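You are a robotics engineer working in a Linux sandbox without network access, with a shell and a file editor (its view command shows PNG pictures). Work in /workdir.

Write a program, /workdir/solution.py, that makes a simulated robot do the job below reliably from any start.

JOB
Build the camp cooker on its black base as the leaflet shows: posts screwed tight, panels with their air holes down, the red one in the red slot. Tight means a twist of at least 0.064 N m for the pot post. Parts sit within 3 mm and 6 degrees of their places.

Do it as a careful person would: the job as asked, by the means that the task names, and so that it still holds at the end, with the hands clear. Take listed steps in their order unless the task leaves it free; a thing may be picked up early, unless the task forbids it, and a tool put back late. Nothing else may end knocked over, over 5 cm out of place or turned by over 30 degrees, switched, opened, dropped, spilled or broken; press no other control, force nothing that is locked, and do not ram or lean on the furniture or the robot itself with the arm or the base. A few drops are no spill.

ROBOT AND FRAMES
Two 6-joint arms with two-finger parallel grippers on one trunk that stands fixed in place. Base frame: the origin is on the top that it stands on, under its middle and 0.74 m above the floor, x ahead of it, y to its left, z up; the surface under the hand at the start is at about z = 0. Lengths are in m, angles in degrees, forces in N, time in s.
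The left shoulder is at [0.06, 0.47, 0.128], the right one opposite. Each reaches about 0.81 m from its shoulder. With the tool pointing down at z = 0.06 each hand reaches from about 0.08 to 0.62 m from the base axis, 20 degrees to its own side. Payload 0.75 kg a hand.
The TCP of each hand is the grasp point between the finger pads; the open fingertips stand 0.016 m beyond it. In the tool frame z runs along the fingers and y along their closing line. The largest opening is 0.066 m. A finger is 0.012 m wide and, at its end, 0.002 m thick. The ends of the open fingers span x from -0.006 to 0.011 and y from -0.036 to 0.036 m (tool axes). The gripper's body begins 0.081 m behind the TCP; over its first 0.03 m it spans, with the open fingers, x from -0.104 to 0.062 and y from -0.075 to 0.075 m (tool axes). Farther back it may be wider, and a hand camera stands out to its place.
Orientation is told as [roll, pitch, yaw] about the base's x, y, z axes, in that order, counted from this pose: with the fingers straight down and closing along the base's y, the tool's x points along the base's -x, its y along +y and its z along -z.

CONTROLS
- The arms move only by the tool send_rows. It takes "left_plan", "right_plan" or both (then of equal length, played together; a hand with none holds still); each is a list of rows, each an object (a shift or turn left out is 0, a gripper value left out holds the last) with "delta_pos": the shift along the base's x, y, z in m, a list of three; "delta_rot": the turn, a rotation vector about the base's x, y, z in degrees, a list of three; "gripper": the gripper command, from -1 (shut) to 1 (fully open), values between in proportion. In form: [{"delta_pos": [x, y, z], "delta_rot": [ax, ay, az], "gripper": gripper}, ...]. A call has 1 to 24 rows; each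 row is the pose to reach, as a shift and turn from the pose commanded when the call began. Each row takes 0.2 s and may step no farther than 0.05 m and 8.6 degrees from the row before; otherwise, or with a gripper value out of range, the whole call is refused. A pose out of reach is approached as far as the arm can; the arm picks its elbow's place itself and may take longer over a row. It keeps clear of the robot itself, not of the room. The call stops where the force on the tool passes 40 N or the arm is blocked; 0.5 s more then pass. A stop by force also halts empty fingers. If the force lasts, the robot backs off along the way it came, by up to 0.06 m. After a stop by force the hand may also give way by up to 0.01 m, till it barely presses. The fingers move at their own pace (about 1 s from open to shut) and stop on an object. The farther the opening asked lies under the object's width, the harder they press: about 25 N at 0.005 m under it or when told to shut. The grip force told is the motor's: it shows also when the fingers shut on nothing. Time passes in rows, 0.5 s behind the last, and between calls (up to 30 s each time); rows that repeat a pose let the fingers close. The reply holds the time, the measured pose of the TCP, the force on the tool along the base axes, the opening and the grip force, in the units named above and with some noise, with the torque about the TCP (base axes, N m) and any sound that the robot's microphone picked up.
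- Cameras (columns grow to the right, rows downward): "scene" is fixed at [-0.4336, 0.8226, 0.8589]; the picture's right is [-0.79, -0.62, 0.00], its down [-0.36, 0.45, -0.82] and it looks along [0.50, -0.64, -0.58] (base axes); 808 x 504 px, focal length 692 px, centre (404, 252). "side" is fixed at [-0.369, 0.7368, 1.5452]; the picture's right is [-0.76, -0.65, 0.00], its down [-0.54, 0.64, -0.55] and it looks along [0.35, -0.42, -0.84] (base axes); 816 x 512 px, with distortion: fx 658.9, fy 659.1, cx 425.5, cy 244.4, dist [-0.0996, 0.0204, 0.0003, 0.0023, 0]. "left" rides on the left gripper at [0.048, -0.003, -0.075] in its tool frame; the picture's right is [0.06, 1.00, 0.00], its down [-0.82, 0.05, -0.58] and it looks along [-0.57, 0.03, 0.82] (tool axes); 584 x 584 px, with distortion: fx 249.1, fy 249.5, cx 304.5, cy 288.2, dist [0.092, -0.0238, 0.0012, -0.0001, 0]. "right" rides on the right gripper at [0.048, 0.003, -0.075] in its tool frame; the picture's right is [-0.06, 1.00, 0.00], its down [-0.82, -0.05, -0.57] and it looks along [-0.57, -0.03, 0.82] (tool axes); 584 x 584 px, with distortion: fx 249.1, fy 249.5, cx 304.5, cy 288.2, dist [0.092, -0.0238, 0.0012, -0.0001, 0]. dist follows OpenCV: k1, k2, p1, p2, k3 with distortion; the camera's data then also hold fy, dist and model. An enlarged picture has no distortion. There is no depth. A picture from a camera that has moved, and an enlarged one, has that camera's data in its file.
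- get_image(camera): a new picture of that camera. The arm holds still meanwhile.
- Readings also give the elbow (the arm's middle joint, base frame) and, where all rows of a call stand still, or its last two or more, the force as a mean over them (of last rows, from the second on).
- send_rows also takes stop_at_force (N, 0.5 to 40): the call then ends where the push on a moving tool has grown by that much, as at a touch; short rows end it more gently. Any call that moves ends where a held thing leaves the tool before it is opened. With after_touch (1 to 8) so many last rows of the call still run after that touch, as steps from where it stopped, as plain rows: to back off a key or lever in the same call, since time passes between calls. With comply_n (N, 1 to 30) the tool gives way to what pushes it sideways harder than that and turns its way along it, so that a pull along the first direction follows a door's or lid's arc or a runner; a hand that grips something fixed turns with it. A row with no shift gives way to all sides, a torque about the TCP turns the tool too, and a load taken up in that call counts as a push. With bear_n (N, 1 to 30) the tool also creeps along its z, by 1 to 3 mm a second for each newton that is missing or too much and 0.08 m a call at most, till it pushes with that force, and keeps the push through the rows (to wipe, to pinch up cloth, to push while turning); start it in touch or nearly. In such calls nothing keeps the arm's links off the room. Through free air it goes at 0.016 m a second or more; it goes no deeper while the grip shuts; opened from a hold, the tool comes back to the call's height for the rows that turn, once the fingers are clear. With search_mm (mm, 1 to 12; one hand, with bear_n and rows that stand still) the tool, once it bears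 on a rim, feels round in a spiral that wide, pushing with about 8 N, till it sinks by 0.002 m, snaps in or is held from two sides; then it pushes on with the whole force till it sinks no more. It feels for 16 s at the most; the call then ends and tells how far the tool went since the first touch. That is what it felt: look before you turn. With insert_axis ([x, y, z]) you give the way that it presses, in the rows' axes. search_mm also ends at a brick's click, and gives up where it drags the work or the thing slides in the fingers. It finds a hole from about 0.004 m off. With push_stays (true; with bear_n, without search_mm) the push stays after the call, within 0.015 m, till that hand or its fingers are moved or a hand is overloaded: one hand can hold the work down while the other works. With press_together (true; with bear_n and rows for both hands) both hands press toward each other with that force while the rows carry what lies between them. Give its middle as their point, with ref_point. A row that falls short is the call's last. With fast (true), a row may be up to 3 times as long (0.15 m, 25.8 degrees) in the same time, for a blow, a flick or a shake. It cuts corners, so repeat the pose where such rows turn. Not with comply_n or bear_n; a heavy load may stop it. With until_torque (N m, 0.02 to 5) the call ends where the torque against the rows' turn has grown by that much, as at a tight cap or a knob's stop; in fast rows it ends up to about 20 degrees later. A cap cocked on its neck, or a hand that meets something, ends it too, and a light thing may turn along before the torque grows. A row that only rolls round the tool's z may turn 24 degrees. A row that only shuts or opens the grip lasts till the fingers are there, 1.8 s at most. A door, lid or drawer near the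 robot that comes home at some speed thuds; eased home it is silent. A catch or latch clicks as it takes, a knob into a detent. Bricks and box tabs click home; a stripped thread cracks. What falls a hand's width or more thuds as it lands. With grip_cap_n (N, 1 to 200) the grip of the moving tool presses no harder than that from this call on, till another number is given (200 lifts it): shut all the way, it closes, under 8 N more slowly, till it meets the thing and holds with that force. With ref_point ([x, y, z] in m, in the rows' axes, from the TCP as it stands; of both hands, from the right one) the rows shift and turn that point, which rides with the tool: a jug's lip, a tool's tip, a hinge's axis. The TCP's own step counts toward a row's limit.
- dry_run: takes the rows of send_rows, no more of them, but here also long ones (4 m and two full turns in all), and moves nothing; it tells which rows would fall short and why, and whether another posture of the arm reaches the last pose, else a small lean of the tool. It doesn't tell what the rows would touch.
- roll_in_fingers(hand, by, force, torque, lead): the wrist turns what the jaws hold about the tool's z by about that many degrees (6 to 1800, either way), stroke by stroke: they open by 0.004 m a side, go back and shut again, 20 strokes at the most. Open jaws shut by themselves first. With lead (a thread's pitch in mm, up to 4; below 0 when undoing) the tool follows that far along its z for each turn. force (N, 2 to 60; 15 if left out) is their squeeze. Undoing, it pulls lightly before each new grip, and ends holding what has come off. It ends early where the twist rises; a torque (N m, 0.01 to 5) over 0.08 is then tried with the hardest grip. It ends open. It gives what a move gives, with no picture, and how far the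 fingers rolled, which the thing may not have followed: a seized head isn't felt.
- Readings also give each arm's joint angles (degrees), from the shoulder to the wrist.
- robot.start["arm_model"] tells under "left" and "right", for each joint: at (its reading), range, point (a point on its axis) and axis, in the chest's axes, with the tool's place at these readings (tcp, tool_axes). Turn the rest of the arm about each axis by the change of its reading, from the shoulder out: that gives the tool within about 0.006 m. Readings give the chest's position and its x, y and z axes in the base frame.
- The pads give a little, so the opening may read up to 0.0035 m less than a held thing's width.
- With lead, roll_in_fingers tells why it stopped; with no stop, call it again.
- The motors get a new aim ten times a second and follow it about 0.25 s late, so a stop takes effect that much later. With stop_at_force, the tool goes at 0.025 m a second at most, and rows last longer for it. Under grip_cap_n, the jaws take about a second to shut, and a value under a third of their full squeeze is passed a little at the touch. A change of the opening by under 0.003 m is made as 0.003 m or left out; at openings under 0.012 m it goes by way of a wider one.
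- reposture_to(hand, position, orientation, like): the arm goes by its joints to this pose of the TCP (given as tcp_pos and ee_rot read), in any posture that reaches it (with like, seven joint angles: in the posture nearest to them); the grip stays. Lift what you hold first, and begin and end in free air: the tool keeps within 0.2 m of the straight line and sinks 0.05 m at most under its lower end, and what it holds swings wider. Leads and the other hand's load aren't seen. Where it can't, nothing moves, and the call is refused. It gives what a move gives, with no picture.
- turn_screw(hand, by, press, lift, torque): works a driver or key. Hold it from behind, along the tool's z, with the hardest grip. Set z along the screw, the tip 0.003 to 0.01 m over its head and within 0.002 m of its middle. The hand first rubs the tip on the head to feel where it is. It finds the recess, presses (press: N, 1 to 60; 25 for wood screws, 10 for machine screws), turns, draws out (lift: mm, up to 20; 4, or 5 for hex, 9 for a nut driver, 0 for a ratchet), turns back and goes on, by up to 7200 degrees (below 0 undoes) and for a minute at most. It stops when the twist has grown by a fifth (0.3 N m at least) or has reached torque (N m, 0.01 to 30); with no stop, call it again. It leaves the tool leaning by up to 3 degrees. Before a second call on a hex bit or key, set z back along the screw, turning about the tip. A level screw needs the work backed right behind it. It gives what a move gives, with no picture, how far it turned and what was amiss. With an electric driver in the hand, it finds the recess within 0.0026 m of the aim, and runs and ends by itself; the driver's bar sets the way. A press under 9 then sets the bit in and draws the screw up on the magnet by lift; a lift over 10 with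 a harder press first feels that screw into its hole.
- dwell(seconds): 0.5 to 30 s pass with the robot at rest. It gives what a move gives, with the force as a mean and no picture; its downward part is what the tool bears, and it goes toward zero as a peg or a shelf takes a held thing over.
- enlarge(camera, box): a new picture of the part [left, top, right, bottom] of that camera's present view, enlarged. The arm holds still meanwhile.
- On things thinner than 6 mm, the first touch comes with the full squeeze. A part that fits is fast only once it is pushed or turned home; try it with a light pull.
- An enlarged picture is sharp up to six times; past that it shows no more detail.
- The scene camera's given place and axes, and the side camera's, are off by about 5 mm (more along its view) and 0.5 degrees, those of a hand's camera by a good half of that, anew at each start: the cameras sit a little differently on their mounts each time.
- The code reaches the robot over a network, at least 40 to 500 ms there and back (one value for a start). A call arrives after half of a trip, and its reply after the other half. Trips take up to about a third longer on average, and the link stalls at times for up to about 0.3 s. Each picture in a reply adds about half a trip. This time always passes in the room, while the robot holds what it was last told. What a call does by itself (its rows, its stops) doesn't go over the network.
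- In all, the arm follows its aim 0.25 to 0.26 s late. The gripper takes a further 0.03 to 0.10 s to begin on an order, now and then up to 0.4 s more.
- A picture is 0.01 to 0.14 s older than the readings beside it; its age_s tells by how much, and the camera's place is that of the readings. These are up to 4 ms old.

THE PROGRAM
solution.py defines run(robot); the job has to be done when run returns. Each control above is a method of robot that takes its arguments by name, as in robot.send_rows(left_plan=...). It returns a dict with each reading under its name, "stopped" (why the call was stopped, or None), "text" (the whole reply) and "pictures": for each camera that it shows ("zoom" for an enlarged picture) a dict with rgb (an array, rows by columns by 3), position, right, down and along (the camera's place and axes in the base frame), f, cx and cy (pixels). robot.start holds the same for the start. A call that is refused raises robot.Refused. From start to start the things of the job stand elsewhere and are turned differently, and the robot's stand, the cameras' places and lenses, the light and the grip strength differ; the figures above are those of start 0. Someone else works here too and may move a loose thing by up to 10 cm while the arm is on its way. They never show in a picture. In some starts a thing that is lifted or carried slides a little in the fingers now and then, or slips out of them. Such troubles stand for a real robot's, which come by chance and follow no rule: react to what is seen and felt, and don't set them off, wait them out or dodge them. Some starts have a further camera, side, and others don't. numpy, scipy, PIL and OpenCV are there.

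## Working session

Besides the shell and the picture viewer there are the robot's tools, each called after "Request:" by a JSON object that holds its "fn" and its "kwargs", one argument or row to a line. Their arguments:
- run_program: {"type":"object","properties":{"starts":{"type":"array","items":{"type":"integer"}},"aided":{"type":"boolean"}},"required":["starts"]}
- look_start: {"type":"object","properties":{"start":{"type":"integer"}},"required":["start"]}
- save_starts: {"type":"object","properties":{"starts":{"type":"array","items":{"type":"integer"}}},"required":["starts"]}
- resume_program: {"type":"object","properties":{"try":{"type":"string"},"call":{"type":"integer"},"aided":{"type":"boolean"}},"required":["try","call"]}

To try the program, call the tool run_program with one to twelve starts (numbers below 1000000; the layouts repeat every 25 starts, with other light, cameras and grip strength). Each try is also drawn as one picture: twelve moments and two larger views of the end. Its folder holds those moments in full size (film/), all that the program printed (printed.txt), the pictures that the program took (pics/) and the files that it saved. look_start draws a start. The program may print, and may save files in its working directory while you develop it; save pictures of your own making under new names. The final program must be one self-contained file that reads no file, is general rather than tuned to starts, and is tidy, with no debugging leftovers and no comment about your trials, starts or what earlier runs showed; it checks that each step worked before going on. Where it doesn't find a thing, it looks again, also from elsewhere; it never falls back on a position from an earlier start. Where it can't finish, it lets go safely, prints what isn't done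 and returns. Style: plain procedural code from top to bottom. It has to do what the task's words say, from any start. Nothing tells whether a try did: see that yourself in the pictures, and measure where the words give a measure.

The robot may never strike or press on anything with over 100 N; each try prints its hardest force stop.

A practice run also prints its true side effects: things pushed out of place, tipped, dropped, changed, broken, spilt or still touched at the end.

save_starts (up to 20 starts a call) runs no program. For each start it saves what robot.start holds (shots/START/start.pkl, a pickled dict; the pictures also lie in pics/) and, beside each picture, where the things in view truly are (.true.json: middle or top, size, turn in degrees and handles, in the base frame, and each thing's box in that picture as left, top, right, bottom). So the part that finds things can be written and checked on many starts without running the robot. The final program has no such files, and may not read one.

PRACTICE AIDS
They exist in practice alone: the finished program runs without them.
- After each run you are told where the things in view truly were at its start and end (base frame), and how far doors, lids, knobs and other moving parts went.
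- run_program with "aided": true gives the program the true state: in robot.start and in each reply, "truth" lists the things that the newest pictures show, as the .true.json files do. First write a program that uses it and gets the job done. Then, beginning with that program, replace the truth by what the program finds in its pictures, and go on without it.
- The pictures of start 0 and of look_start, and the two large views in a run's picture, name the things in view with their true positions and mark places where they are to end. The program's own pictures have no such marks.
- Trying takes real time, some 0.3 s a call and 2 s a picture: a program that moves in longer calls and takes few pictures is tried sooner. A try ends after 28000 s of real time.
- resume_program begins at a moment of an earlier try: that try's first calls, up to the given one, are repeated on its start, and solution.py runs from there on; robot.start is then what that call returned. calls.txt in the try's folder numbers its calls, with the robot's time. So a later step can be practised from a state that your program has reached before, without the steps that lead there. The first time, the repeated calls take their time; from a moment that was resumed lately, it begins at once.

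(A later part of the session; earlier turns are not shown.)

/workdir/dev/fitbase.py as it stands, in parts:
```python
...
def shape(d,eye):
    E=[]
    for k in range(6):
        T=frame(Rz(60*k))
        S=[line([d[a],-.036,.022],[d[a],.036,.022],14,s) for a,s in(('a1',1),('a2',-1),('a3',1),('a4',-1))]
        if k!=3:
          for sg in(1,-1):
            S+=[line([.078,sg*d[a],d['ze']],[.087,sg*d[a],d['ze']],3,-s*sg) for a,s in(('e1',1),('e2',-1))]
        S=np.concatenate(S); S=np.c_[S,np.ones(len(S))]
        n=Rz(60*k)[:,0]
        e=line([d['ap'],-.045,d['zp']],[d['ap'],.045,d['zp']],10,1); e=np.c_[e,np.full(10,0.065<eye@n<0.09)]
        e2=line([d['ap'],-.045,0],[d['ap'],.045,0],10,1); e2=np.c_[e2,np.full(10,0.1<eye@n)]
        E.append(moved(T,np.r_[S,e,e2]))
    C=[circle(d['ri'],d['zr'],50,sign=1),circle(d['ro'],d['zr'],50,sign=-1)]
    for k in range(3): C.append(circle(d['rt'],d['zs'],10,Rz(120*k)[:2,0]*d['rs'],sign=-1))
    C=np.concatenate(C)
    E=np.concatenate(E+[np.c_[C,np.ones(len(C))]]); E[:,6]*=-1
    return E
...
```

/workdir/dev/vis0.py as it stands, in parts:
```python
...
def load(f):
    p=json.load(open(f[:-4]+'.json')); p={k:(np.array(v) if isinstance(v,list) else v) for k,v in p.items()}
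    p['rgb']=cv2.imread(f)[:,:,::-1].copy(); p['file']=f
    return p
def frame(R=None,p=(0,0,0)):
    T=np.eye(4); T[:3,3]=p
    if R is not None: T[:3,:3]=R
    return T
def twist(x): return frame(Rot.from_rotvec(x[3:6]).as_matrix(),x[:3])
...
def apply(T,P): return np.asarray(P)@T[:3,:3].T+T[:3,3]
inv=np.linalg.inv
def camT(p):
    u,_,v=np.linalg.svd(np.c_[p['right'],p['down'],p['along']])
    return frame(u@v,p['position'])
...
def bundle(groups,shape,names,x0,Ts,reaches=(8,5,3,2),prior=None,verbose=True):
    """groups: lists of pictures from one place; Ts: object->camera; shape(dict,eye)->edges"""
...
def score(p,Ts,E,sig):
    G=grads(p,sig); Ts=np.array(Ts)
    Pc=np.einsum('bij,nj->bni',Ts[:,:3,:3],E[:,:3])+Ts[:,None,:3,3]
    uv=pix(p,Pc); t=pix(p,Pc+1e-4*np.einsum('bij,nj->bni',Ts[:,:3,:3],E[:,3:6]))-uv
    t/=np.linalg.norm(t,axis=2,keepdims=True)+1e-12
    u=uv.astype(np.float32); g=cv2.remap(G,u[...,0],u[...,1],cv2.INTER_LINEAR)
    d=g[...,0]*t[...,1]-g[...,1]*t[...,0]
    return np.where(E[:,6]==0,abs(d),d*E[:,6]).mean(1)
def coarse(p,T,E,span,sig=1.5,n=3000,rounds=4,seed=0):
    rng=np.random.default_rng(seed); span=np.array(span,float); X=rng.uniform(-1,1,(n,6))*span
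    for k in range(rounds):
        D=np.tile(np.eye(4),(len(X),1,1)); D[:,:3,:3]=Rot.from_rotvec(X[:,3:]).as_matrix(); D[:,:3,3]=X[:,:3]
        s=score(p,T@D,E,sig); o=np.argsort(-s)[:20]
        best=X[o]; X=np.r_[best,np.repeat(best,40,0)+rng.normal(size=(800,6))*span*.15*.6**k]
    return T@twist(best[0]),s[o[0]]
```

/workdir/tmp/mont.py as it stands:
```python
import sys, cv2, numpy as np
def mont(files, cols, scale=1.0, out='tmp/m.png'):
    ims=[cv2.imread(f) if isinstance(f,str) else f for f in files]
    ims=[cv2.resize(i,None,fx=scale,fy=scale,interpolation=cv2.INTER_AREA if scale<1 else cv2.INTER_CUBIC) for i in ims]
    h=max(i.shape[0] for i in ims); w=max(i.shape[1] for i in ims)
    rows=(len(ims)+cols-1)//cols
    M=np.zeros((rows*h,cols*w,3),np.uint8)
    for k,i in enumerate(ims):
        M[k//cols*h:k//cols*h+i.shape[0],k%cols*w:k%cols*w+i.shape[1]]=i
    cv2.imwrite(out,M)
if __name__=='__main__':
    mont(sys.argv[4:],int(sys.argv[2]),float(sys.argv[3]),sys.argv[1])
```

```bash
cd /workdir; cat > dev/kin.py <<'E'
import numpy as np, pickle, glob
from scipy.spatial.transform import Rotation as Rot
from vis0 import *
J=[0,1,3,4,5,6]
R0=np.diag([-1.,1.,-1.])
def rpy(a): return Rot.from_euler('xyz',a,degrees=True).as_matrix()@R0
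def arm(start,h):
    m=start['arm_model'][h]; c=np.array([0,0,0.128])
    u,_,v=np.linalg.svd(np.array(m['tool_axes']).T)
    ax=np.array(m['axis'])[J]; ax/=np.linalg.norm(ax,axis=1,keepdims=True)
    return dict(at=np.radians(m['at'])[J],pt=np.array(m['point'])[J]+c,ax=ax,T=frame(u@v,np.array(m['tcp'])+c))
def fk(a,q,full=False):
    T=np.eye(4); ax=[];pt=[]
    for i in range(6):
        ax.append(T[:3,:3]@a['ax'][i]); pt.append(apply(T,a['pt'][i]))
        R=Rot.from_rotvec(a['ax'][i]*(q[i]-a['at'][i])).as_matrix()
        T=T@frame(R,a['pt'][i]-R@a['pt'][i])
    T=T@a['T']
    if not full: return T
    ax=np.array(ax);pt=np.array(pt)
    return T,np.r_[np.cross(ax,T[:3,3]-pt).T,ax.T],ax,pt
def err(T,G): return np.r_[G[:3,3]-T[:3,3],Rot.from_matrix(G[:3,:3]@T[:3,:3].T).as_rotvec()]
def ik(a,G,q):
    q=np.array(q,float)
    for i in range(20):
        T,Jm,_,_=fk(a,q,True); e=err(T,G)
        q+=np.linalg.solve(Jm,e)
        if abs(e).max()<1e-7: break
    return q
def getlog(d):
    D=pickle.load(open(d+'/log.pkl','rb')); fs=[f for f in sorted(glob.glob(d+'/pics/*.png')) if '/000_' not in f]
    k=0
    for l in D['log']:
        if l['pics']: l['file']=fs[k]; k+=1
    assert k==len(fs)
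    return D
def readT(l,h): return frame(rpy(l['last'][h+'_ee_rot']),l['last'][h+'_tcp_pos'])
def readq(l,h): return np.radians(l['last'][h+'_joint angles'])[J]
E
cat > tmp/a.py <<'E'
import sys; sys.path.insert(0,'dev')
from kin import *
np.set_printoptions(precision=2,suppress=True,linewidth=200)
D=getlog('runs/006_start1')
h='right'; a=arm(D['start'],h); k=0; pc=None
for l in D['log']:
    if l['tag'] in('fr','dw') and (h+'_plan' in l['args'] or l['tag']=='dw'):
        q0=readq(l,h); q=ik(a,readT(l,h),q0); qc=ik(a,frame(l['cmd'][h][1],l['cmd'][h][0]),q0)
        if pc is not None: print(l['tag'],l['last']['clock'],'dcmd',np.degrees(qc-pc),'dq',np.degrees(q-pq),'cmd-q',np.degrees(qc-q),'fk',np.degrees(q-q0).round(1))
        pc,pq=qc,q
        k+=1
        if k>36:break
E
python3 tmp/a.py
```

```text
dw 129.0 dcmd [-0. -0.  0.  0. -0. -0.] dq [-0.    0.09 -0.32  0.03  0.13  0.02] cmd-q [  20.46    5.15   -7.24  -13.29  -11.91 -108.47] fk [-0.   0.   0.   0.1 -0.   0. ]
fr 130.2 dcmd [ 0.02 -0.61  2.14  1.36 -0.31 -0.33] dq [ 0.07 -0.01  1.07  0.25  0.01  0.07] cmd-q [  20.4     4.55   -6.17  -12.18  -12.23 -108.87] fk [ 0.1 -0.  -0.   0.  -0.   0.1]
fr 131.4 dcmd [-1.08 -3.07  7.46 -5.08 -4.27 -1.5 ] dq [-1.02 -0.84  4.32 -5.07 -3.23 -2.91] cmd-q [  20.34    2.31   -3.03  -12.2   -13.27 -107.46] fk [ 0.   0.1 -0.  -0.   0.  -0. ]
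fr 132.5 dcmd [ 0.38 -0.51 -2.02  0.08  2.44 -0.02] dq [-0.01 -0.7  -0.67 -0.08  1.97  0.07] cmd-q [  20.72    2.51   -4.38  -12.04  -12.8  -107.56] fk [ 0.  -0.  -0.1  0.   0.  -0.1]
fr 133.5 dcmd [ 0.75 -1.29  1.18 -0.94 -0.2   1.89] dq [ 0.02 -2.17  1.13 -0.25 -1.12  1.09] cmd-q [  21.46    3.38   -4.33  -12.74  -11.88 -106.76] fk [ 0.  -0.  -0.  -0.   0.1  0. ]
fr 134.9 dcmd [ 0.19 -0.68  0.7   0.86  0.18  0.32] dq [ 0.07 -0.81  0.91  0.49  0.17  0.27] cmd-q [  21.58    3.51   -4.54  -12.37  -11.88 -106.71] fk [ 0. -0. -0. -0. -0.  0.]
fr 135.8 dcmd [ 0.13 -0.03  0.79 -0.23 -1.25  0.6 ] dq [ 0.05 -0.08  0.78  0.14 -1.11  0.1 ] cmd-q [  21.66    3.56   -4.53  -12.74  -12.02 -106.21] fk [ 0.1  0.  -0.  -0.  -0.  -0. ]
fr 136.8 dcmd [-0.09 -0.2  -0.32 -0.26  0.33 -0.14] dq [-0.01  0.02  0.02  0.01  0.37  0.06] cmd-q [  21.57    3.33   -4.87  -13.01  -12.07 -106.42] fk [ 0.1  0.  -0.   0.   0.   0.1]
fr 137.7 dcmd [ -0.47   6.56 -12.51  -0.32   6.32  -2.92] dq [  0.94   4.89 -10.77  -0.46   5.37   0.2 ] cmd-q [  20.17    5.01   -6.61  -12.87  -11.11 -109.54] fk [ 0.1  0.   0.  -0.1 -0.   0.1]
fr 139.0 dcmd [ 0.09 -1.91  2.4   0.14 -1.02  0.37] dq [-0.07 -0.41  0.91  0.07 -0.47 -0.11] cmd-q [  20.33    3.51   -5.12  -12.79  -11.67 -109.07] fk [-0.1 -0.1  0.1  0.  -0.1 -0. ]
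fr 140.0 dcmd [-0.51  0.65  2.28 -1.14 -3.34 -3.16] dq [ 0.09  0.34  0.1  -1.67 -1.7  -3.26] cmd-q [  19.73    3.82   -2.94  -12.26  -13.3  -108.97] fk [ 0.   0.  -0.2 -0.1  0.1 -0. ]
dw 141.7 dcmd [ 0.  0. -0. -0.  0. -0.] dq [-0.03 -0.07  0.3  -0.01 -0.23 -0.05] cmd-q [  19.76    3.89   -3.25  -12.24  -13.07 -108.92] fk [-0.  -0.   0.1  0.  -0.1  0. ]
fr 142.7 dcmd [-0.66 -1.93  1.41  0.58 -0.16  1.26] dq [-1.02 -0.15  0.68  0.84  0.05 -0.04] cmd-q [  20.12    2.11   -2.51  -12.5   -13.28 -107.63] fk [-0.   0.  -0.  -0.  -0.1  0. ]
fr 143.6 dcmd [-0.13 -0.29  0.63  0.57 -0.45 -0.38] dq [-0.11 -0.18  0.37  0.56  0.07  0.1 ] cmd-q [  20.09    2.     -2.25  -12.48  -13.8  -108.11] fk [-0.1 -0.   0.1  0.   0.   0. ]
fr 145.0 dcmd [ 0.04  0.56 -1.17  0.05  1.22  0.05] dq [-0.03  0.01 -0.06  0.03  0.59 -0.02] cmd-q [  20.17    2.55   -3.36  -12.46  -13.17 -108.03] fk [ 0. -0.  0.  0.  0. -0.]
fr 145.9 dcmd [-0.02 -0.1  -0.26  0.28 -0.22  0.21] dq [ 0.    0.01 -0.2   0.43  0.19  0.1 ] cmd-q [  20.14    2.43   -3.43  -12.6   -13.59 -107.92] fk [ 0. -0.  0. -0. -0. -0.]
fr 146.9 dcmd [-0.07 -0.06 -0.23 -0.1   0.47 -0.39] dq [ 0.01  0.05 -0.34  0.03  0.52 -0.  ] cmd-q [  20.06    2.33   -3.31  -12.73  -13.63 -108.3 ] fk [ 0.   0.  -0.1  0.   0.1 -0. ]
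fr 147.8 dcmd [ 0.21  1.06 -2.25 -0.18  1.68  0.02] dq [-0.01 -0.06 -1.74 -0.26  1.33  0.47] cmd-q [  20.28    3.44   -3.81  -12.66  -13.28 -108.75] fk [ 0.  -0.   0.  -0.1  0.  -0. ]
fr 149.2 dcmd [-0.5  -2.37  3.7   0.84 -1.9  -2.91] dq [-0.09 -0.18  1.3  -0.05 -0.45 -2.89] cmd-q [  19.87    1.25   -1.42  -11.77  -14.73 -108.78] fk [ 0.  -0.   0.   0.  -0.1 -0. ]
fr 150.2 dcmd [ 0.48 -1.02  1.03 -0.43  1.12 -0.47] dq [-0.03 -1.3   1.27 -0.54  0.68 -0.41] cmd-q [  20.38    1.54   -1.65  -11.66  -14.29 -108.84] fk [ 0. -0. -0. -0. -0. -0.]
fr 151.1 dcmd [-0.17  0.7  -1.15  0.09  0.67 -0.05] dq [ 0.01 -0.08  0.06 -0.09  0.52 -0.01] cmd-q [  20.19    2.32   -2.86  -11.48  -14.14 -108.88] fk [ 0.   0.   0.1  0.1 -0.  -0. ]
fr 152.0 dcmd [-0.43 -0.35  2.98  0.68 -3.07 -0.37] dq [-0.29  0.01  1.37  0.5  -2.02 -0.68] cmd-q [  20.05    1.95   -1.25  -11.31  -15.19 -108.57] fk [ 0.   0.   0.   0.1 -0.  -0. ]
dw 153.8 dcmd [-0. -0.  0.  0. -0. -0.] dq [-0.04 -0.    0.22  0.05 -0.09 -0.03] cmd-q [  20.1     1.95   -1.48  -11.35  -15.1  -108.54] fk [-0.   0.  -0.1  0.   0.1  0. ]
fr 155.1 dcmd [ 0.01 -0.02 -0.17  0.29  0.39 -0.09] dq [-0.02 -0.07  0.19 -0.01 -0.12 -0.03] cmd-q [  20.12    2.     -1.83  -11.05  -14.6  -108.59] fk [ 0.1 -0.1  0.   0.  -0.   0. ]
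fr 156.0 dcmd [-0.29  1.31 -2.67 -1.13  1.7  -1.42] dq [ 0.    1.   -2.57 -1.27  1.99 -0.67] cmd-q [  19.82    2.32   -1.93  -10.91  -14.88 -109.34] fk [ 0.1  0.  -0.  -0.1  0.1  0. ]
fr 156.9 dcmd [-0.15  0.25 -1.04  1.1   1.59 -0.14] dq [-0.    0.42 -0.97  0.46  1.73 -0.02] cmd-q [  19.67    2.15   -2.    -10.27  -15.02 -109.46] fk [ 0.1 -0.  -0.   0.  -0.   0. ]
fr 158.0 dcmd [ 0.04 -0.47  2.2   0.07 -2.24 -0.47] dq [-0.02 -0.05  1.12  0.19 -1.7  -0.71] cmd-q [  19.72    1.73   -0.92  -10.39  -15.55 -109.22] fk [ 0.  0.  0. -0. -0.  0.]
fr 159.5 dcmd [-0.17  0.18 -0.72  0.44  0.79  0.06] dq [-0.05  0.02  0.18  0.46  0.36 -0.16] cmd-q [  19.6     1.89   -1.82  -10.41  -15.12 -108.99] fk [-0.   0.  -0.   0.1  0.  -0.1]
fr 160.4 dcmd [-0.52  0.89 -3.67  1.32  1.41  0.29] dq [-0.35  1.19 -4.24  1.81  2.39  0.58] cmd-q [  19.44    1.59   -1.25  -10.89  -16.1  -109.28] fk [ 0.   0.  -0.1  0.1  0.   0. ]
fr 161.4 dcmd [-0.3  -0.49  0.78  0.82 -0.98  0.35] dq [-0.41  0.01 -0.01  1.03 -0.59  0.18] cmd-q [  19.54    1.09   -0.46  -11.1   -16.49 -109.1 ] fk [ 0.   0.  -0.1 -0.   0.   0. ]
fr 162.3 dcmd [-0.13 -0.13  0.21  0.19 -0.04  0.27] dq [-0.29  0.    0.05  0.29 -0.11  0.25] cmd-q [  19.7     0.96   -0.3   -11.21  -16.41 -109.08] fk [-0.   0.  -0.   0.1  0.   0.1]
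fr 163.6 dcmd [ 1.45  2.47 -3.52 -1.24  0.61 -0.14] dq [ 1.29  0.8  -0.96 -0.66 -0.48  0.13] cmd-q [  19.85    2.64   -2.87  -11.79  -15.32 -109.35] fk [ 0.   0.  -0.1  0.   0.  -0. ]
fr 164.5 dcmd [ 0.84  3.04 -5.79  1.39  4.23  4.22] dq [ 0.9   1.4  -2.41  1.81  1.79  5.24] cmd-q [  19.8     4.28   -6.25  -12.2   -12.89 -110.37] fk [ 0.  -0.1  0.   0.  -0.1  0. ]
dw 166.3 dcmd [-0.  0. -0. -0.  0. -0.] dq [ 0.01  0.06 -0.11  0.11  0.07  0.05] cmd-q [  19.79    4.22   -6.14  -12.31  -12.95 -110.42] fk [-0. -0.  0.  0. -0. -0.]
fr 167.3 dcmd [ 0.05  0.74 -0.82 -0.41  0.43 -0.09] dq [ 0.04  0.53 -0.5  -0.31  0.14  0.19] cmd-q [  19.8     4.43   -6.46  -12.4   -12.67 -110.7 ] fk [-0.   0.   0.   0.  -0.1 -0. ]
fr 168.2 dcmd [ 1.07  5.07 -9.31 -1.78  5.97  1.46] dq [ 1.64  2.79 -5.22 -1.32  2.74  2.74] cmd-q [  19.24    6.71  -10.55  -12.87   -9.44 -111.98] fk [ 0.  -0.1  0.1  0.  -0.1  0. ]
```

```bash
cd /workdir; cat > tmp/a.py <<'E'
import sys; sys.path.insert(0,'dev')
from kin import *
np.set_printoptions(precision=1,suppress=True,linewidth=200)
D=getlog('runs/006_start1'); pe={'left':np.zeros(6),'right':np.zeros(6)}
for l in D['log']:
    if l['name']!='send_rows': continue
    h='left' if 'left_plan' in l['args'] else 'right'
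    e=err(readT(l,h),frame(l['cmd'][h][1],l['cmd'][h][0]))*[1e3,1e3,1e3,57.3,57.3,57.3]
    ex=[t for t in l['text'].split('\n') if not t.startswith(('left','right','clock','chest'))]
    if ex or (abs(e-pe[h])>[25,25,25,6,6,6]).any(): print(l['n'],h,l['last']['clock'],l['cmd'][h][0]*100,e,l['last'][h+'_joint angles'],ex)
    pe[h]=e
E
python3 tmp/a.py | cut -c1-420 | head -30
```

```text
96 right 119.6 [ 37.6 -20.6  21.8] [  1.6 -29.4   7.8  -1.8  17.6 -84.9] [33.8, 11.2, 0.0, 81.4, 20.4, 85.2, 171.5] []
97 right 120.5 [ 37.6 -21.   21.8] [  2.  -34.1   8.5  -2.5  20.6 -98.4] [33.8, 11.1, 0.0, 81.5, 20.4, 85.2, 171.5] []
100 right 122.3 [36.4 -7.4 20.7] [-10.6 102.9  -3.3   3.5 -41.8 109.6] [33.7, 11.1, 0.0, 81.5, 20.4, 85.1, 171.5] []
103 right 124.1 [29.8 -3.9 18.6] [-50.9 126.5 -13.5 -12.3 -40.2 117.2] [39.3, 7.3, 0.0, 87.8, 15.7, 79.1, 171.3] []
106 right 126.3 [33.  -5.5 14. ] [-43.5 126.2 -17.6  21.7 -11.8 126.2] [36.8, 24.5, 0.0, 71.5, 12.7, 99.5, 165.0] []
111 right 131.4 [34.3 -7.8 12.8] [-46.9 123.  -12.9  16.1  -0.9 127.3] [35.9, 26.0, 0.0, 71.8, 7.1, 98.8, 165.9] []
170 right 185.1 [35.4 -5.3 15.8] [-47.9 124.7 -10.9  21.6  -9.3 126.5] [35.9, 30.9, 0.0, 58.7, 10.8, 106.9, 162.7] []
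177 right 192.0 [34.1 -6.3 16.5] [-46.6 126.2 -11.9  32.   -8.1 124.5] [35.1, 29.7, 0.0, 60.3, 12.8, 110.7, 160.3] []
198 right 210.5 [34.6 -3.9 14.2] [-49.8 128.  -20.3  21.6 -11.7 126.3] [36.4, 29.9, 0.0, 61.8, 13.4, 103.3, 168.8] []
```

```bash
cd /workdir; cat > tmp/a.py <<'E'
import sys; sys.path.insert(0,'dev')
from kin import *
np.set_printoptions(precision=2,suppress=True,linewidth=200)
D=getlog('runs/006_start1')
print([t for t in D['log'][96]['text'].split('\n') if t.split(':')[0] not in D['log'][0]['last']])
def series(D,h):
    a=arm(D['start'],h); out=[]
    for l in D['log']:
        if l['name'] in('send_rows','dwell'):
            q0=readq(l,h); q=ik(a,readT(l,h),q0); qc=ik(a,frame(l['cmd'][h][1],l['cmd'][h][0]),q0)
            out.append((l['tag'],h+'_plan' in l['args'],np.degrees(q),np.degrees(qc),l['last'][h+'_contact_force']))
    return out
for d in('runs/006_start1','runs/006_start3'):
  D=getlog(d); S=[s for s in series(D,'left') if s[0]=='fr' and s[1]]
  q=np.array([s[2] for s in S]); c=np.array([s[3] for s in S]); dq=np.diff(q,axis=0); e=(c-q)[1:]
  for j in range(6):
    o=np.argsort(dq[:,j]); 
    print(d,j,'neg',e[dq[:,j]<-.2,j].mean().round(2),e[dq[:,j]<-.2,j].std().round(2),'pos',e[dq[:,j]>.2,j].mean().round(2),e[dq[:,j]>.2,j].std().round(2))
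    if d[-1]=='1' and j<3: print(' '.join(f'{dq[i,j]:.1f}:{e[i,j]:.2f}' for i in o))
E
python3 tmp/a.py
```

```text
['right hand out of reach, approached as far as the arm can: row 1 (row 1: joint 6 at its end (1 is at the shoulder); short by 0.002 m and 7.0 degrees)', "right joints allow a turn about the tool's z of: [0.0, -350.0]"]
runs/006_start1 0 neg 0.27 0.1 pos 0.56 0.09
-2.8:0.44 -2.3:0.28 -2.2:0.35 -2.1:0.42 -1.9:0.38 -1.8:0.32 -1.6:0.27 -1.1:0.25 -0.7:0.17 -0.5:0.24 -0.5:0.24 -0.5:0.12 -0.3:0.11 -0.3:0.23 -0.3:0.21 -0.2:0.20 -0.2:0.12 -0.1:0.24 -0.1:0.31 -0.1:0.25 -0.1:0.49 -0.0:0.34 -0.0:0.54 -0.0:0.46 -0.0:0.21 -0.0:0.67 -0.0:0.21 -0.0:0.64 -0.0:0.27 -0.0:0.17 0.0:0.39 0.0:0.59 0.0:0.25 0.0:0.86 0.0:0.38 0.0:0.60 0.0:0.62 0.0:0.25 0.0:0.19 0.0:0.47 0.0:0.79 0.0:0.12 0.0:0.53 0.0:0.38 0.0:0.21 0.0:0.44 0.0:0.39 0.0:0.51 0.0:0.65 0.0:0.55 0.1:0.85 0.1:0.61 0.1:0.78 0.1:0.62 0.1:0.62 0.1:0.65 0.3:0.59 0.3:0.58 0.5:0.59 0.5:0.61 0.5:0.75 1.1:0.63 1.1:0.47 1.1:0.60 1.5:0.49 2.1:0.55 2.1:0.52 2.6:0.47 4.5:0.37
runs/006_start1 1 neg -1.42 0.4 pos 0.03 0.32
-4.1:-1.59 -3.8:-1.41 -3.8:-1.84 -3.6:-1.31 -3.5:-1.52 -3.3:-1.35 -1.9:-1.60 -1.8:-1.54 -1.2:-1.25 -1.1:-1.50 -1.0:-1.84 -0.3:-1.50 -0.2:-0.18 -0.1:-1.58 -0.1:-1.33 -0.1:-1.55 -0.1:-0.85 -0.1:-0.71 -0.1:-0.59 -0.1:-0.52 -0.1:-0.05 -0.1:-1.53 -0.1:-0.75 -0.0:0.06 -0.0:-0.18 -0.0:-0.63 -0.0:-1.44 0.0:-1.35 0.0:-0.95 0.0:-0.48 0.0:-1.35 0.0:-1.05 0.0:-0.96 0.1:-0.48 0.1:-1.17 0.1:-1.28 0.1:-0.76 0.1:0.29 0.1:0.17 0.1:-1.09 0.1:-1.04 0.2:-0.47 0.2:-1.13 0.2:0.05 0.3:0.26 0.3:0.02 0.3:0.14 0.3:0.33 0.4:0.15 0.4:-0.09 0.5:0.21 0.5:-0.21 0.6:0.11 0.6:-0.26 0.6:0.16 0.7:0.08 0.9:0.29 0.9:0.30 0.9:-0.00 1.2:-0.59 1.2:0.18 1.3:-0.11 2.0:-0.47 2.4:0.38 4.0:0.21 4.5:0.29 4.7:0.01 5.9:0.19 6.6:0.19
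runs/006_start1 2 neg -0.12 0.5 pos 0.88 0.42
-15.9:-0.46 -10.7:-0.35 -9.7:-0.80 -8.8:-0.78 -5.9:-0.72 -5.1:-0.18 -4.1:0.48 -3.4:-0.54 -3.0:0.36 -2.8:-0.35 -2.7:0.15 -2.4:0.78 -2.4:-0.39 -1.8:0.36 -1.6:-0.48 -1.5:0.27 -1.4:-0.36 -1.2:-0.02 -1.2:-0.46 -1.1:-0.47 -1.0:-0.06 -1.0:-0.24 -0.8:-0.37 -0.8:0.67 -0.8:-0.61 -0.6:1.21 -0.5:-0.69 -0.5:-0.31 -0.4:-0.01 -0.3:0.07 -0.2:0.15 -0.2:-0.57 -0.2:0.86 -0.2:-0.29 -0.1:0.60 -0.1:0.48 -0.1:-0.02 -0.1:1.23 -0.0:0.51 -0.0:0.51 -0.0:0.13 -0.0:0.39 0.0:1.22 0.0:1.29 0.0:0.26 0.1:0.37 0.2:0.96 0.2:0.79 0.2:0.80 0.3:-0.10 0.4:0.63 0.5:0.79 1.1:1.38 1.1:0.91 1.1:0.70 1.5:1.39 1.5:0.59 2.3:-0.14 2.9:0.47 3.3:1.15 4.0:1.55 4.5:0.93 5.1:1.07 5.6:1.19 6.2:1.36 7.3:0.73 7.6:0.71 10.3:1.19 11.3:1.10
runs/006_start1 3 neg -1.32 0.11 pos -1.05 0.14
runs/006_start1 4 neg -1.04 0.35 pos -0.77 0.31
runs/006_start1 5 neg 0.16 0.27 pos 0.65 0.23
runs/006_start3 0 neg 0.2 0.12 pos 0.65 0.13
runs/006_start3 1 neg -1.4 0.2 pos 0.23 0.32
runs/006_start3 2 neg -0.39 0.59 pos 0.45 0.44
runs/006_start3 3 neg -1.39 0.14 pos -1.07 0.14
runs/006_start3 4 neg -1.1 0.35 pos -0.83 0.39
runs/006_start3 5 neg 0.19 0.26 pos 0.63 0.32
```

```bash
cd /workdir; sed -i 's/0.065<eye@n<0.09/0.045<eye@n<0.085/' dev/fitbase.py; cat > dev/fitbase2.py <<'E'
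import sys; sys.path.insert(0,'dev')
from kin import *
from fitbase import shape
x0={k:v*1e-3*.975 for k,v in {'a1':75.58,'a2':77.77,'a3':84.99,'a4':87.16,'e1':42.41,'e2':43.58,'ri':35.56,'ro':38.28,'rs':49.04,'rt':2.08}.items()}
x0.update(ze=.022,zr=.0148,zs=.019,zp=.008,ap=.09)
W=frame(p=(.335,-.055,.009))
out=[]
for d in ('runs/006_start1','runs/006_start3'):
    D=getlog(d); L=D['log']; last={}
    for i,l in enumerate(L):
        if l['tag'] in('cal','cal2') and l['name']=='get_image':
            h=l['args']['camera']; G=[load(l['file'])]
            if L[i+1]['name']=='enlarge': G.append(load(L[i+1]['file']))
            T=inv(camT(G[0]))@W
            E=shape(x0,inv(T)[:3,3]); E=E[E[:,7]>0][::3]
            if h in last and l['tag']=='cal2': T2,s=coarse(G[0],inv(last[h]@camT(G[0]))@W,E,[.003,.003,.003,.01,.01,.01],sig=1.2,n=800,rounds=3)
            else:
                # search about the camera
                T2,s=coarse(G[0],T,E,[.025,.025,.02,.06,.06,.07],sig=1.5,n=12000,rounds=6)
            if s>.3: last[h]=W@inv(T2)@inv(camT(G[0]))
            _,(T3,)=bundle([G],shape,[],x0,[T2],(4,3,2),verbose=False)
            s=score(G[0],[T3],E,1.2)[0]
            C=W@inv(T3); e=err(camT(G[0]),C)*[1e3,1e3,1e3,57.3,57.3,57.3]
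            print(d[-1],l['n'],h,l['tag'],round(s,2),e.round(1),flush=True)
            out.append(dict(d=d,n=l['n'],h=h,tag=l['tag'],s=s,T=T3,files=[p['file'] for p in G]))
pickle.dump(out,open('tmp/cal.pkl','wb'))
E
time python3 dev/fitbase2.py > tmp/o.txt; grep -v cal2 tmp/o.txt | awk 'NR%2==0'
```

```text
1 24 right cal 0.45 [-7.6  9.1  0.8  2.3 -1.5 -5. ]
1 30 right cal 0.4 [-7.1  0.   4.2 -0.8 -0.3 -6. ]
1 36 right cal 0.63 [-4.5  5.6  4.2  2.6 -1.  -5.1]
1 42 right cal 0.52 [-8.8  7.   0.3  1.2 -2.4 -5.4]
1 48 right cal 0.52 [-7.4  5.1  3.3 -0.7 -0.5 -6. ]
1 55 right cal 0.45 [-5.7  7.1  1.9  2.2 -1.7 -5.1]
1 61 right cal 0.68 [-8.4  9.1 -1.3  1.7 -2.1 -5.2]
1 67 right cal 0.56 [-4.7  3.6  5.4  2.7 -0.6 -5. ]
1 73 right cal 0.58 [-5.5 10.1 -2.   1.9 -2.6 -5.2]
1 79 right cal 0.55 [-4.1  8.3  2.3  2.  -1.1 -5.5]
1 85 right cal 0.61 [ 1.   3.6  0.8 -1.2 -0.7 -6.1]
1 91 right cal 0.66 [-3.6  8.3  1.3  1.5 -2.  -5.5]
1 98 right cal 0.7 [-2.1 -2.3  4.  -0.5 -0.7 -6.1]
1 104 right cal 0.67 [-2.7 -1.5  4.   0.1 -0.9 -6. ]
1 224 left cal 0.55 [0.2 0.9 4.8 2.4 0.4 2.2]
1 230 left cal 0.53 [ 4.8 -0.2  3.5  1.7 -0.1  3.1]
1 236 left cal 0.66 [3.7 1.3 3.8 1.6 0.3 2.6]
1 242 left cal 0.49 [-0.5 -0.4  3.7  0.2 -1.4  3.2]
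1 248 left cal 0.77 [ 3.6 -0.9  3.6  2.2  0.8  2.4]
1 254 left cal 0.53 [0.  1.9 4.6 1.9 0.5 2.5]
1 260 left cal 0.58 [-2.5  3.7  5.9  0.4 -1.5  3.2]
1 266 left cal 0.53 [-1.4  3.8  4.2  0.2  0.1  2.9]
1 272 left cal 0.46 [-0.4  7.1  4.9  0.9 -0.3  2.8]
1 278 left cal 0.55 [2.4 0.2 3.5 2.  0.3 2.4]
1 284 left cal 0.52 [0.1 2.3 4.5 1.3 1.  2.3]
1 290 left cal 0.64 [3.5 0.4 3.6 1.  0.3 2.7]
1 297 left cal 0.56 [ 4.2 -1.6  4.7  0.1  0.2  3. ]
1 305 left cal 0.71 [ 4.2 -0.4  2.5  2.   0.5  2.5]
3 24 right cal 0.59 [-4.7  4.4  2.   0.7 -3.8  3. ]
3 30 right cal 0.39 [-1.4  0.8  1.9 -1.2 -4.6  2.3]
3 36 right cal 0.64 [-6.3  2.6  2.4  0.3 -4.   3. ]
3 42 right cal 0.52 [-4.   4.9  1.7  0.5 -4.1  2.9]
3 48 right cal 0.52 [-3.2  7.8  2.3  0.2 -4.4  1.8]
3 55 right cal 0.46 [-1.6  1.7  1.7 -0.2 -4.1  3.2]
3 61 right cal 0.69 [-4.8  7.6  1.7  0.5 -4.   3. ]
3 67 right cal 0.56 [-5.8  0.5  3.2  0.3 -4.   2.9]
3 73 right cal 0.64 [-7.   5.7  0.1  0.7 -3.4  2.6]
3 79 right cal 0.52 [-9.6  6.9  1.5  0.7 -3.9  2.3]
3 85 right cal 0.58 [-6.   2.9 -5.1 -1.4 -3.8  1.9]
3 91 right cal 0.68 [-5.8  3.8  0.7  0.3 -3.7  2.4]
3 98 right cal 0.67 [-5.3  5.2  2.5 -0.9 -4.2  2.1]
3 104 right cal 0.63 [-5.8  5.6  3.2 -0.5 -4.1  2.5]
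3 224 left cal 0.51 [ 1.3  3.1 -0.2  0.7  0.1  0.6]
3 230 left cal 0.54 [ 1.9  1.7 -0.2  0.7  0.2  0.8]
3 236 left cal 0.56 [-0.1  2.7  0.1  0.8  0.3  0.6]
3 242 left cal 0.48 [ 2.4  3.6 -0.4  0.4 -0.3  0.7]
3 248 left cal 0.72 [1.7 1.4 0.5 0.7 0.3 0.6]
3 254 left cal 0.5 [ 2.2  3.2 -0.4  0.6  0.2  0.6]
3 260 left cal 0.57 [ 2.1  2.4 -0.3  0.5 -0.4  0.7]
3 266 left cal 0.49 [ 1.7  3.6 -1.   0.3 -0.   0.7]
3 272 left cal 0.42 [ 1.4  4.5 -1.2  0.4 -0.1  0.7]
3 278 left cal 0.4 [-3.1  3.3 -3.7  0.3 -0.9  0.8]
3 284 left cal 0.46 [ 1.6  4.  -0.3  0.4  0.3  0.6]
3 290 left cal 0.61 [ 0.5  2.  -1.5  0.6  0.2  0.7]
3 297 left cal 0.61 [ 1.7 -0.6 -1.6  0.6  0.1  0.7]
3 305 left cal 0.7 [ 1.7  0.9 -0.1  0.8  0.4  0.6]
real	3m23.816s
user	3m9.152s
sys	0m14.484s
```

```bash
cd /workdir; cat > dev/fitbase3.py <<'E'
import sys; sys.path.insert(0,'dev')
from kin import *
from fitbase import shape
x0={k:v*1e-3*.975 for k,v in {'a1':75.58,'a2':77.77,'a3':84.99,'a4':87.16,'e1':42.41,'e2':43.58,'ri':35.56,'ro':38.28,'rs':49.04,'rt':2.08}.items()}
x0.update(ze=.022,zr=.0148,zs=.019,zp=.008,ap=.09)
C=pickle.load(open('tmp/cal.pkl','rb'))
S=[c for c in C if c['s']>.55 and len(c['files'])==2][::4]
print(len(S))
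x,Ts=bundle([[load(c['files'][1])] for c in S],shape,[k for k in x0 if k!='ap'],x0,[c['T'] for c in S],(4,3,2,2))
print({k:float(round(v*1e3,2)) for k,v in x.items()})
pickle.dump(x,open('tmp/basex.pkl','wb'))
for c in C:
    _,(c['T'],)=bundle([[load(f) for f in c['files']]],shape,[],x,[c['T']],(3,2),verbose=False)
pickle.dump(C,open('tmp/cal2.pkl','wb'))
E
time python3 dev/fitbase3.py
cat > dev/fitarm.py <<'E'
import sys; sys.path.insert(0,'dev')
from kin import *
np.set_printoptions(precision=2,suppress=True,linewidth=200)
C=pickle.load(open('tmp/cal2.pkl','rb')); W=frame(p=(.335,-.055,.009))
for d in ('runs/006_start1','runs/006_start3'):
  D=getlog(d); L=D['log']
  for h in('right','left'):
    a=arm(D['start'],h); rows=[]
    sgn=np.zeros(6); pq=None; SG={}
    for l in L:
        q=readq(l,h)
        if pq is not None: sgn=np.where(abs(q-pq)>np.radians(.25),np.sign(q-pq),sgn)
        pq=q; SG[l['n']]=sgn
    for c in C:
        if c['d']!=d or c['h']!=h or c['s']<.42: continue
        l=L[c['n']-1]; p=l['pics'][h]; Tr=readT(l,h)
        rows.append((camT(p),Tr,readq(l,h),W@inv(c['T']),SG[c['n']],c['tag']))
    M=np.mean([inv(r[1])@r[0] for r in rows],0); u,_,v=np.linalg.svd(M[:3,:3]); M[:3,:3]=u@v
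    if d[-1]=='1': print(h,'mount',M.round(5).tolist())
    Q=[ik(a,r[0]@inv(M),r[2]) for r in rows]
    def grav(q):
        T,Jm,ax,pt=fk(a,q,True)
        cs=[((pt[1]+pt[2])/2,0.8,1),((pt[2]+pt[4])/2,0.7,2),(T[:3,3]-T[:3,2]*.12,0.9,5)]
        return np.array([sum(np.cross(c-pt[j],[0,0,-9.81*m])@ax[j] for c,m,k in cs if k>=j) for j in range(6)])
    G=np.array([grav(q) for q in Q])
    for name,use in(('off+mount',(1,0,0,0)),('+flex',(1,1,0,0)),('+gsign',(1,1,0,1)),('+backlash',(1,1,1,1))):
        def res(v,pr=True):
            o=[]
            for r,q,g in zip(rows,Q,G):
                dq=v[:6]+use[1]*v[12:18]*g+use[2]*v[18:24]*r[4]+use[3]*v[24:30]*np.tanh(g/.05)
                T=fk(a,q+np.radians(dq))@M@twist(v[6:12]*[1e-3,1e-3,1e-3,.01745,.01745,.01745])
                o.append(err(T,r[3])*[1e3,1e3,1e3,57.3*3,57.3*3,57.3*3])
            return np.r_[np.ravel(o),v*.03] if pr else np.array(o)/[1,1,1,3,3,3]
        v=least_squares(res,np.zeros(30),loss='soft_l1',f_scale=.5).x; e=res(v,False)
        print(d[-1],h,len(rows),name,'rms',np.sqrt((e**2).mean(0)),'med',np.median(abs(e),0))
    print('  off',v[:6],'mount',v[6:12],'\n  flex',v[12:18],'back',v[18:24],'gs',v[24:])
E
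time python3 dev/fitarm.py
```

```text
14
4 7006 mad 0.163 inl 0.99
3 6823 mad 0.156 inl 0.98
2 6800 mad 0.156 inl 0.99
2 6802 mad 0.154 inl 0.99
{'a1': 72.59, 'a2': 74.89, 'a3': 81.68, 'a4': 83.91, 'e1': 40.71, 'e2': 42.0, 'ri': 34.1, 'ro': 36.98, 'rs': 47.16, 'rt': 2.01, 'ze': 21.99, 'zr': 14.86, 'zs': 19.05, 'zp': 12.17, 'ap': 90.0}
right mount [[-0.0589, -0.81693, -0.57373, 0.04786], [0.99826, -0.04851, -0.03341, 0.00293], [-0.00054, -0.5747, 0.81836, -0.07443], [0.0, 0.0, 0.0, 1.0]]
1 right 26 off+mount rms [1.21 1.98 1.45 0.37 0.23 0.1 ] med [0.84 1.02 1.24 0.33 0.19 0.07]
1 right 26 +flex rms [0.95 2.24 1.07 0.36 0.23 0.1 ] med [0.72 1.64 0.64 0.29 0.2  0.07]
1 right 26 +gsign rms [0.94 2.3  1.07 0.33 0.24 0.09] med [0.65 1.57 0.69 0.25 0.16 0.07]
1 right 26 +backlash rms [1.04 2.18 1.01 0.31 0.2  0.09] med [0.7  1.46 0.6  0.25 0.13 0.07]
  off [ 1.26 -0.32  0.47 -1.11 -2.55  3.8 ] mount [ 0.86  1.91  0.95  0.2  -1.63  2.53] 
  flex [ 0.    0.03 -0.02 -0.42  3.42 -0.16] back [ 0.01  0.06 -0.11 -0.   -0.01 -0.01] gs [-0.   -0.32  0.47  0.05 -0.29 -3.22]
left mount [[0.06072, -0.81722, -0.57311, 0.04791], [0.99815, 0.04962, 0.035, -0.00325], [-0.00016, -0.57418, 0.81873, -0.07499], [0.0, 0.0, 0.0, 1.0]]
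1 left 39 off+mount rms [0.44 0.87 0.45 0.12 0.1  0.05] med [0.25 0.48 0.21 0.09 0.08 0.04]
1 left 39 +flex rms [0.39 0.84 0.33 0.15 0.08 0.04] med [0.2  0.44 0.16 0.09 0.05 0.03]
1 left 39 +gsign rms [0.4  0.85 0.31 0.14 0.08 0.04] med [0.18 0.46 0.16 0.09 0.05 0.03]
1 left 39 +backlash rms [0.43 0.71 0.3  0.13 0.08 0.06] med [0.24 0.33 0.16 0.09 0.05 0.05]
  off [-0.15  0.36 -0.35 -1.01  1.21  2.05] mount [-1.58  0.93 -1.72 -0.03  0.39 -0.59] 
  flex [-0.   -0.04  0.03 -0.49 -1.17 -0.13] back [-0.05 -0.    0.02 -0.04 -0.   -0.  ] gs [-0.    0.36 -0.35  0.02  0.17 -2.36]
3 right 27 off+mount rms [1.11 1.69 0.96 0.11 0.12 0.04] med [0.65 1.05 0.54 0.09 0.09 0.03]
3 right 27 +flex rms [1.03 1.67 0.54 0.18 0.08 0.05] med [0.69 1.04 0.39 0.09 0.05 0.04]
3 right 27 +gsign rms [1.03 1.66 0.53 0.18 0.08 0.05] med [0.65 0.98 0.39 0.11 0.06 0.03]
3 right 27 +backlash rms [0.99 1.63 0.53 0.18 0.09 0.05] med [0.64 1.23 0.28 0.12 0.07 0.03]
  off [ 1.92 -0.48  1.38 -3.13 -2.01 -0.45] mount [-0.08 -1.71  4.32  0.18 -0.01 -0.46] 
  flex [-0.    0.05 -0.72  1.13  0.18 -0.19] back [ 0.01  0.05  0.08 -0.01  0.02  0.03] gs [-0.   -0.48  1.38 -0.1   0.07 -3.58]
3 left 28 off+mount rms [0.27 0.66 0.5  0.14 0.07 0.06] med [0.19 0.47 0.39 0.11 0.06 0.05]
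3 left 28 +flex rms [0.25 0.63 0.42 0.14 0.05 0.06] med [0.15 0.6  0.38 0.09 0.04 0.05]
3 left 28 +gsign rms [0.26 0.63 0.42 0.13 0.06 0.06] med [0.16 0.53 0.38 0.07 0.03 0.04]
3 left 28 +backlash rms [0.25 0.62 0.42 0.13 0.06 0.06] med [0.14 0.57 0.37 0.08 0.04 0.05]
  off [-0.32  0.17 -0.5  -0.16  0.38 -0.  ] mount [ 0.45 -1.29  1.59 -0.06  0.27 -0.26] 
  flex [ 0.   -0.01  0.24 -0.36 -0.7  -0.44] back [-0.01  0.01 -0.   -0.   -0.01 -0.01] gs [  0.     0.17  -0.5    0.     0.14 -10.57]
real	2m12.255s
user	2m17.463s
sys	0m0.374s

real	0m27.521s
user	0m27.564s
sys	0m0.092s
```

```bash
cd /workdir; cat > dev/fitarm.py <<'E'
import sys; sys.path.insert(0,'dev')
from kin import *
np.set_printoptions(precision=2,suppress=True,linewidth=200)
C=pickle.load(open('tmp/cal2.pkl','rb')); W=frame(p=(.335,-.055,.009))
S6=np.array([1e-3,1e-3,1e-3,.01745,.01745,.01745])
def grav(a,q):
    T,Jm,ax,pt=fk(a,q,True)
    cs=[((pt[1]+pt[2])/2,0.8,1),((pt[2]+pt[4])/2,0.7,2),(T[:3,3]-T[:3,2]*.12+T[:3,0]*.01,0.9,5)]
    return np.array([sum(np.cross(c-pt[j],[0,0,-9.81*m])@ax[j] for c,m,k in cs if k>=j) for j in range(6)])
def data(d,h):
    D=getlog(d); L=D['log']
    a=arm(D['start'],h); rows=[]
    sgn=np.zeros(6); pq=None; SG={}
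    for l in L:
        q=readq(l,h)
        if pq is not None: sgn=np.where(abs(q-pq)>np.radians(.25),np.sign(q-pq),sgn)
        pq=q; SG[l['n']]=sgn
    for c in C:
        if c['d']!=d or c['h']!=h or c['s']<.42: continue
        l=L[c['n']-1]; p=l['pics'][h]; Tr=readT(l,h)
        rows.append((camT(p),Tr,readq(l,h),inv(c['T']),SG[c['n']],c['tag']))
    M=np.mean([inv(r[1])@r[0] for r in rows],0); u,_,v=np.linalg.svd(M[:3,:3]); M[:3,:3]=u@v
    Q=np.array([ik(a,r[0]@inv(M),r[2]) for r in rows])
    return a,rows,M,Q,np.array([grav(a,q) for q in Q])
if __name__=='__main__':
 for d in ('runs/006_start1','runs/006_start3'):
  for h in('right','left'):
    a,rows,M,Q,G=data(d,h); Qm=Q.mean(0)
    for name in ('','W','s','g','Ws','Wsf','sg','sgf','sgfb','sgfbW','sgfbq'):
        use=[k in name for k in 'fbWgsq']
        def res(v,pr=True):
            o=[]
            for r,q,g in zip(rows,Q,G):
                dq=v[:6]+use[0]*v[12:18]*g+use[1]*v[18:24]*r[4]+use[3]*v[30:36]*(q-Qm)+use[5]*v[37:43]*(q-Qm)**2
                T=fk(a,q+np.radians(dq))@M@twist(v[6:12]*S6)
                c=r[3].copy(); c[:3,3]*=1+use[4]*v[36]*.01
                o.append(err(T,W@twist(use[2]*v[24:30]*S6)@c)*[1e3,1e3,1e3,57.3*3,57.3*3,57.3*3])
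            return np.r_[np.ravel(o),v*.05] if pr else np.array(o)/[1,1,1,3,3,3]
        v=least_squares(res,np.zeros(43),loss='soft_l1',f_scale=.5,max_nfev=12).x; e=res(v,False)
        print(d[-1],h,len(rows),name,'rms',np.sqrt((e**2).mean(0)), 's',v[36].round(2),'W',v[24:30] if use[2] else '')
        if name=='sgfb': print('  off',v[:6],'mount',v[6:12],'\n  flex',v[12:18],'back',v[18:24],'gain',v[30:36])
E
time python3 dev/fitarm.py
```

```text
1 right 26  rms [1.21 1.98 1.45 0.37 0.23 0.1 ] s 0.0 W 
1 right 26 W rms [0.31 0.4  0.52 0.05 0.03 0.14] s 0.0 W [ 0.73  0.87 -0.33 -0.04  0.77  0.52]
1 right 26 s rms [1.19 1.75 1.28 0.36 0.22 0.1 ] s -1.5 W 
1 right 26 g rms [1.49 1.51 1.09 0.31 0.25 0.12] s 0.0 W 
1 right 26 Ws rms [0.22 0.3  0.42 0.05 0.03 0.1 ] s -0.58 W [ 0.64  0.73 -0.15 -0.01  0.73  0.53]
1 right 26 Wsf rms [0.11 0.16 0.14 0.05 0.03 0.02] s -0.35 W [ 1.64  2.28 -5.06 -0.    0.73  0.54]
1 right 26 sg rms [1.45 1.44 1.11 0.29 0.26 0.1 ] s -1.59 W 
1 right 26 sgf rms [1.51 1.42 1.04 0.29 0.22 0.1 ] s -2.67 W 
1 right 26 sgfb rms [1.52 1.36 0.97 0.27 0.21 0.1 ] s -2.15 W 
  off [ 1.23  2.71 -0.73 -1.09 -2.92  3.76] mount [ 0.84  0.95  4.66  0.25 -1.6   2.54] 
  flex [-0.   -0.49  0.5   0.63 -0.78  0.8 ] back [ 0.03  0.06 -0.08 -0.03 -0.04 -0.02] gain [-0.3   1.27 -1.34  0.78 -1.37 -0.  ]
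1 right 26 sgfbW rms [1.75 1.97 0.6  0.34 0.23 0.33] s 0.26 W [ 0.17 -0.09  0.1  -0.26  1.01  1.41]
1 right 26 sgfbq rms [1.64 2.1  0.91 0.29 0.27 0.57] s 0.5 W 
1 left 39  rms [0.44 0.87 0.45 0.12 0.1  0.05] s 0.0 W 
1 left 39 W rms [0.2  0.21 0.2  0.05 0.04 0.03] s 0.0 W [-1.    1.78  0.01  0.06 -0.17  0.32]
1 left 39 s rms [0.35 0.83 0.42 0.12 0.1  0.05] s 0.43 W 
1 left 39 g rms [0.44 0.52 0.32 0.12 0.1  0.07] s 0.0 W 
1 left 39 Ws rms [0.18 0.19 0.17 0.05 0.04 0.02] s -0.27 W [-1.11  2.11  1.23  0.01 -0.2   0.33]
1 left 39 Wsf rms [0.61 0.73 0.27 0.07 0.09 0.13] s 0.03 W [-0.02  0.03 -0.03 -0.33 -0.29  0.02]
1 left 39 sg rms [0.44 0.51 0.31 0.12 0.1  0.07] s 0.33 W 
1 left 39 sgf rms [0.43 0.5  0.31 0.12 0.1  0.06] s 0.34 W 
1 left 39 sgfb rms [0.43 0.49 0.31 0.12 0.1  0.07] s 0.38 W 
  off [-0.16  0.58 -0.79 -1.    1.37  2.03] mount [-1.57  0.46 -2.04 -0.02  0.4  -0.57] 
  flex [ 0.   -0.02 -0.    0.38  0.45 -3.06] back [-0.02 -0.01 -0.01 -0.04 -0.   -0.02] gain [-0.14  0.49  0.65  0.4   0.61  0.01]
1 left 39 sgfbW rms [0.67 0.69 0.24 0.08 0.09 0.11] s -0.06 W [-0.01  0.02 -0.03 -0.33 -0.28  0.01]
1 left 39 sgfbq rms [0.46 0.47 0.31 0.11 0.09 0.06] s 0.42 W 
3 right 27  rms [1.11 1.69 0.96 0.11 0.12 0.04] s 0.0 W 
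3 right 27 W rms [0.19 0.28 0.15 0.04 0.04 0.03] s 0.0 W [ 2.44  3.11  2.02  0.03 -0.4   1.02]
3 right 27 s rms [1.21 1.41 0.79 0.11 0.12 0.04] s -1.23 W 
3 right 27 g rms [1.29 1.34 0.57 0.15 0.09 0.08] s 0.0 W 
3 right 27 Ws rms [0.19 0.17 0.13 0.04 0.04 0.02] s -0.35 W [ 2.29  2.89  2.61  0.06 -0.41  1.  ]
3 right 27 Wsf rms [0.18 0.17 0.13 0.03 0.05 0.02] s -0.32 W [ 2.16  2.59  2.02  0.01 -0.38  1.  ]
3 right 27 sg rms [1.28 1.2  0.56 0.12 0.11 0.05] s -2.06 W 
3 right 27 sgf rms [1.27 1.13 0.54 0.13 0.12 0.07] s -2.35 W 
3 right 27 sgfb rms [1.04 1.9  0.7  0.17 0.14 0.1 ] s 0.47 W 
  off [ 1.93 -0.37  0.18 -3.23 -2.54 -0.48] mount [-0.17 -0.06  1.05  0.28 -0.08 -0.47] 
  flex [ 0.   -0.05  0.11  0.12  0.11 -0.03] back [-0.01  0.05  0.06 -0.01  0.    0.03] gain [-0.02  0.45 -0.18 -0.18 -0.2  -0.03]
3 right 27 sgfbW rms [0.17 0.15 0.1  0.04 0.05 0.07] s -0.28 W [ 1.99  2.37  1.45 -0.03 -0.35  1.01]
3 right 27 sgfbq rms [1.06 1.51 0.56 0.16 0.1  0.07] s -0.64 W 
3 left 28  rms [0.27 0.66 0.5  0.14 0.07 0.06] s 0.0 W 
3 left 28 W rms [0.2  0.39 0.4  0.13 0.05 0.05] s 0.0 W [-0.93  0.91 -4.6   0.09  0.26  0.24]
3 left 28 s rms [0.27 0.66 0.5  0.14 0.07 0.06] s 0.01 W 
3 left 28 g rms [0.27 0.48 0.39 0.14 0.06 0.08] s 0.0 W 
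3 left 28 Ws rms [0.25 0.33 0.34 0.13 0.05 0.04] s -0.4 W [-1.14  1.26 -2.97  0.02  0.22  0.25]
3 left 28 Wsf rms [0.26 0.32 0.33 0.12 0.05 0.04] s -0.41 W [-1.07  1.27 -3.88  0.07  0.23  0.25]
3 left 28 sg rms [0.27 0.45 0.4  0.14 0.06 0.09] s -0.62 W 
3 left 28 sgf rms [0.28 0.46 0.4  0.12 0.05 0.08] s -0.57 W 
3 left 28 sgfb rms [0.29 0.46 0.38 0.12 0.05 0.08] s -0.62 W 
  off [-0.32  0.37 -0.21 -0.18  0.17 -0.01] mount [ 0.44 -1.27  1.49  0.04  0.25 -0.26] 
  flex [ 0.    0.01  0.03  0.95  1.24 -3.97] back [ 0.    0.   -0.02  0.01 -0.03  0.02] gain [-0.43 -0.06  0.3   0.82  0.72 -0.05]
3 left 28 sgfbW rms [0.24 0.33 0.32 0.11 0.05 0.05] s -0.43 W [-0.62  0.41 -5.08  0.08  0.24  0.26]
3 left 28 sgfbq rms [0.3  0.45 0.38 0.11 0.05 0.08] s -0.65 W 
real	1m39.318s
user	2m21.628s
sys	0m0.095s
```

```bash
cd /workdir; cat > tmp/a.py <<'E'
import sys; sys.path.insert(0,'dev')
from kin import *
D=getlog('runs/006_start1'); ims=[]
F=[l for l in D['log'] if l['tag']=='fing']
for l in F[:8]: print(l['file'],l['last']['right_gripper_width'],l['last']['right_finger_force'])
mont([F[i]['file'] for i in (0,2,6,1,3,7)],3,1)
E
python3 tmp/a.py
```

```text
runs/006_start1/pics/006_right.png 0.066 0.1
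runs/006_start1/pics/007_zoom.png 0.066 0.1
runs/006_start1/pics/010_right.png 0.033 0.2
runs/006_start1/pics/011_zoom.png 0.033 0.2
runs/006_start1/pics/015_right.png 0.017 0.0
runs/006_start1/pics/016_zoom.png 0.017 0.0
runs/006_start1/pics/019_right.png 0.0 25.1
runs/006_start1/pics/020_zoom.png 0.0 25.1
```

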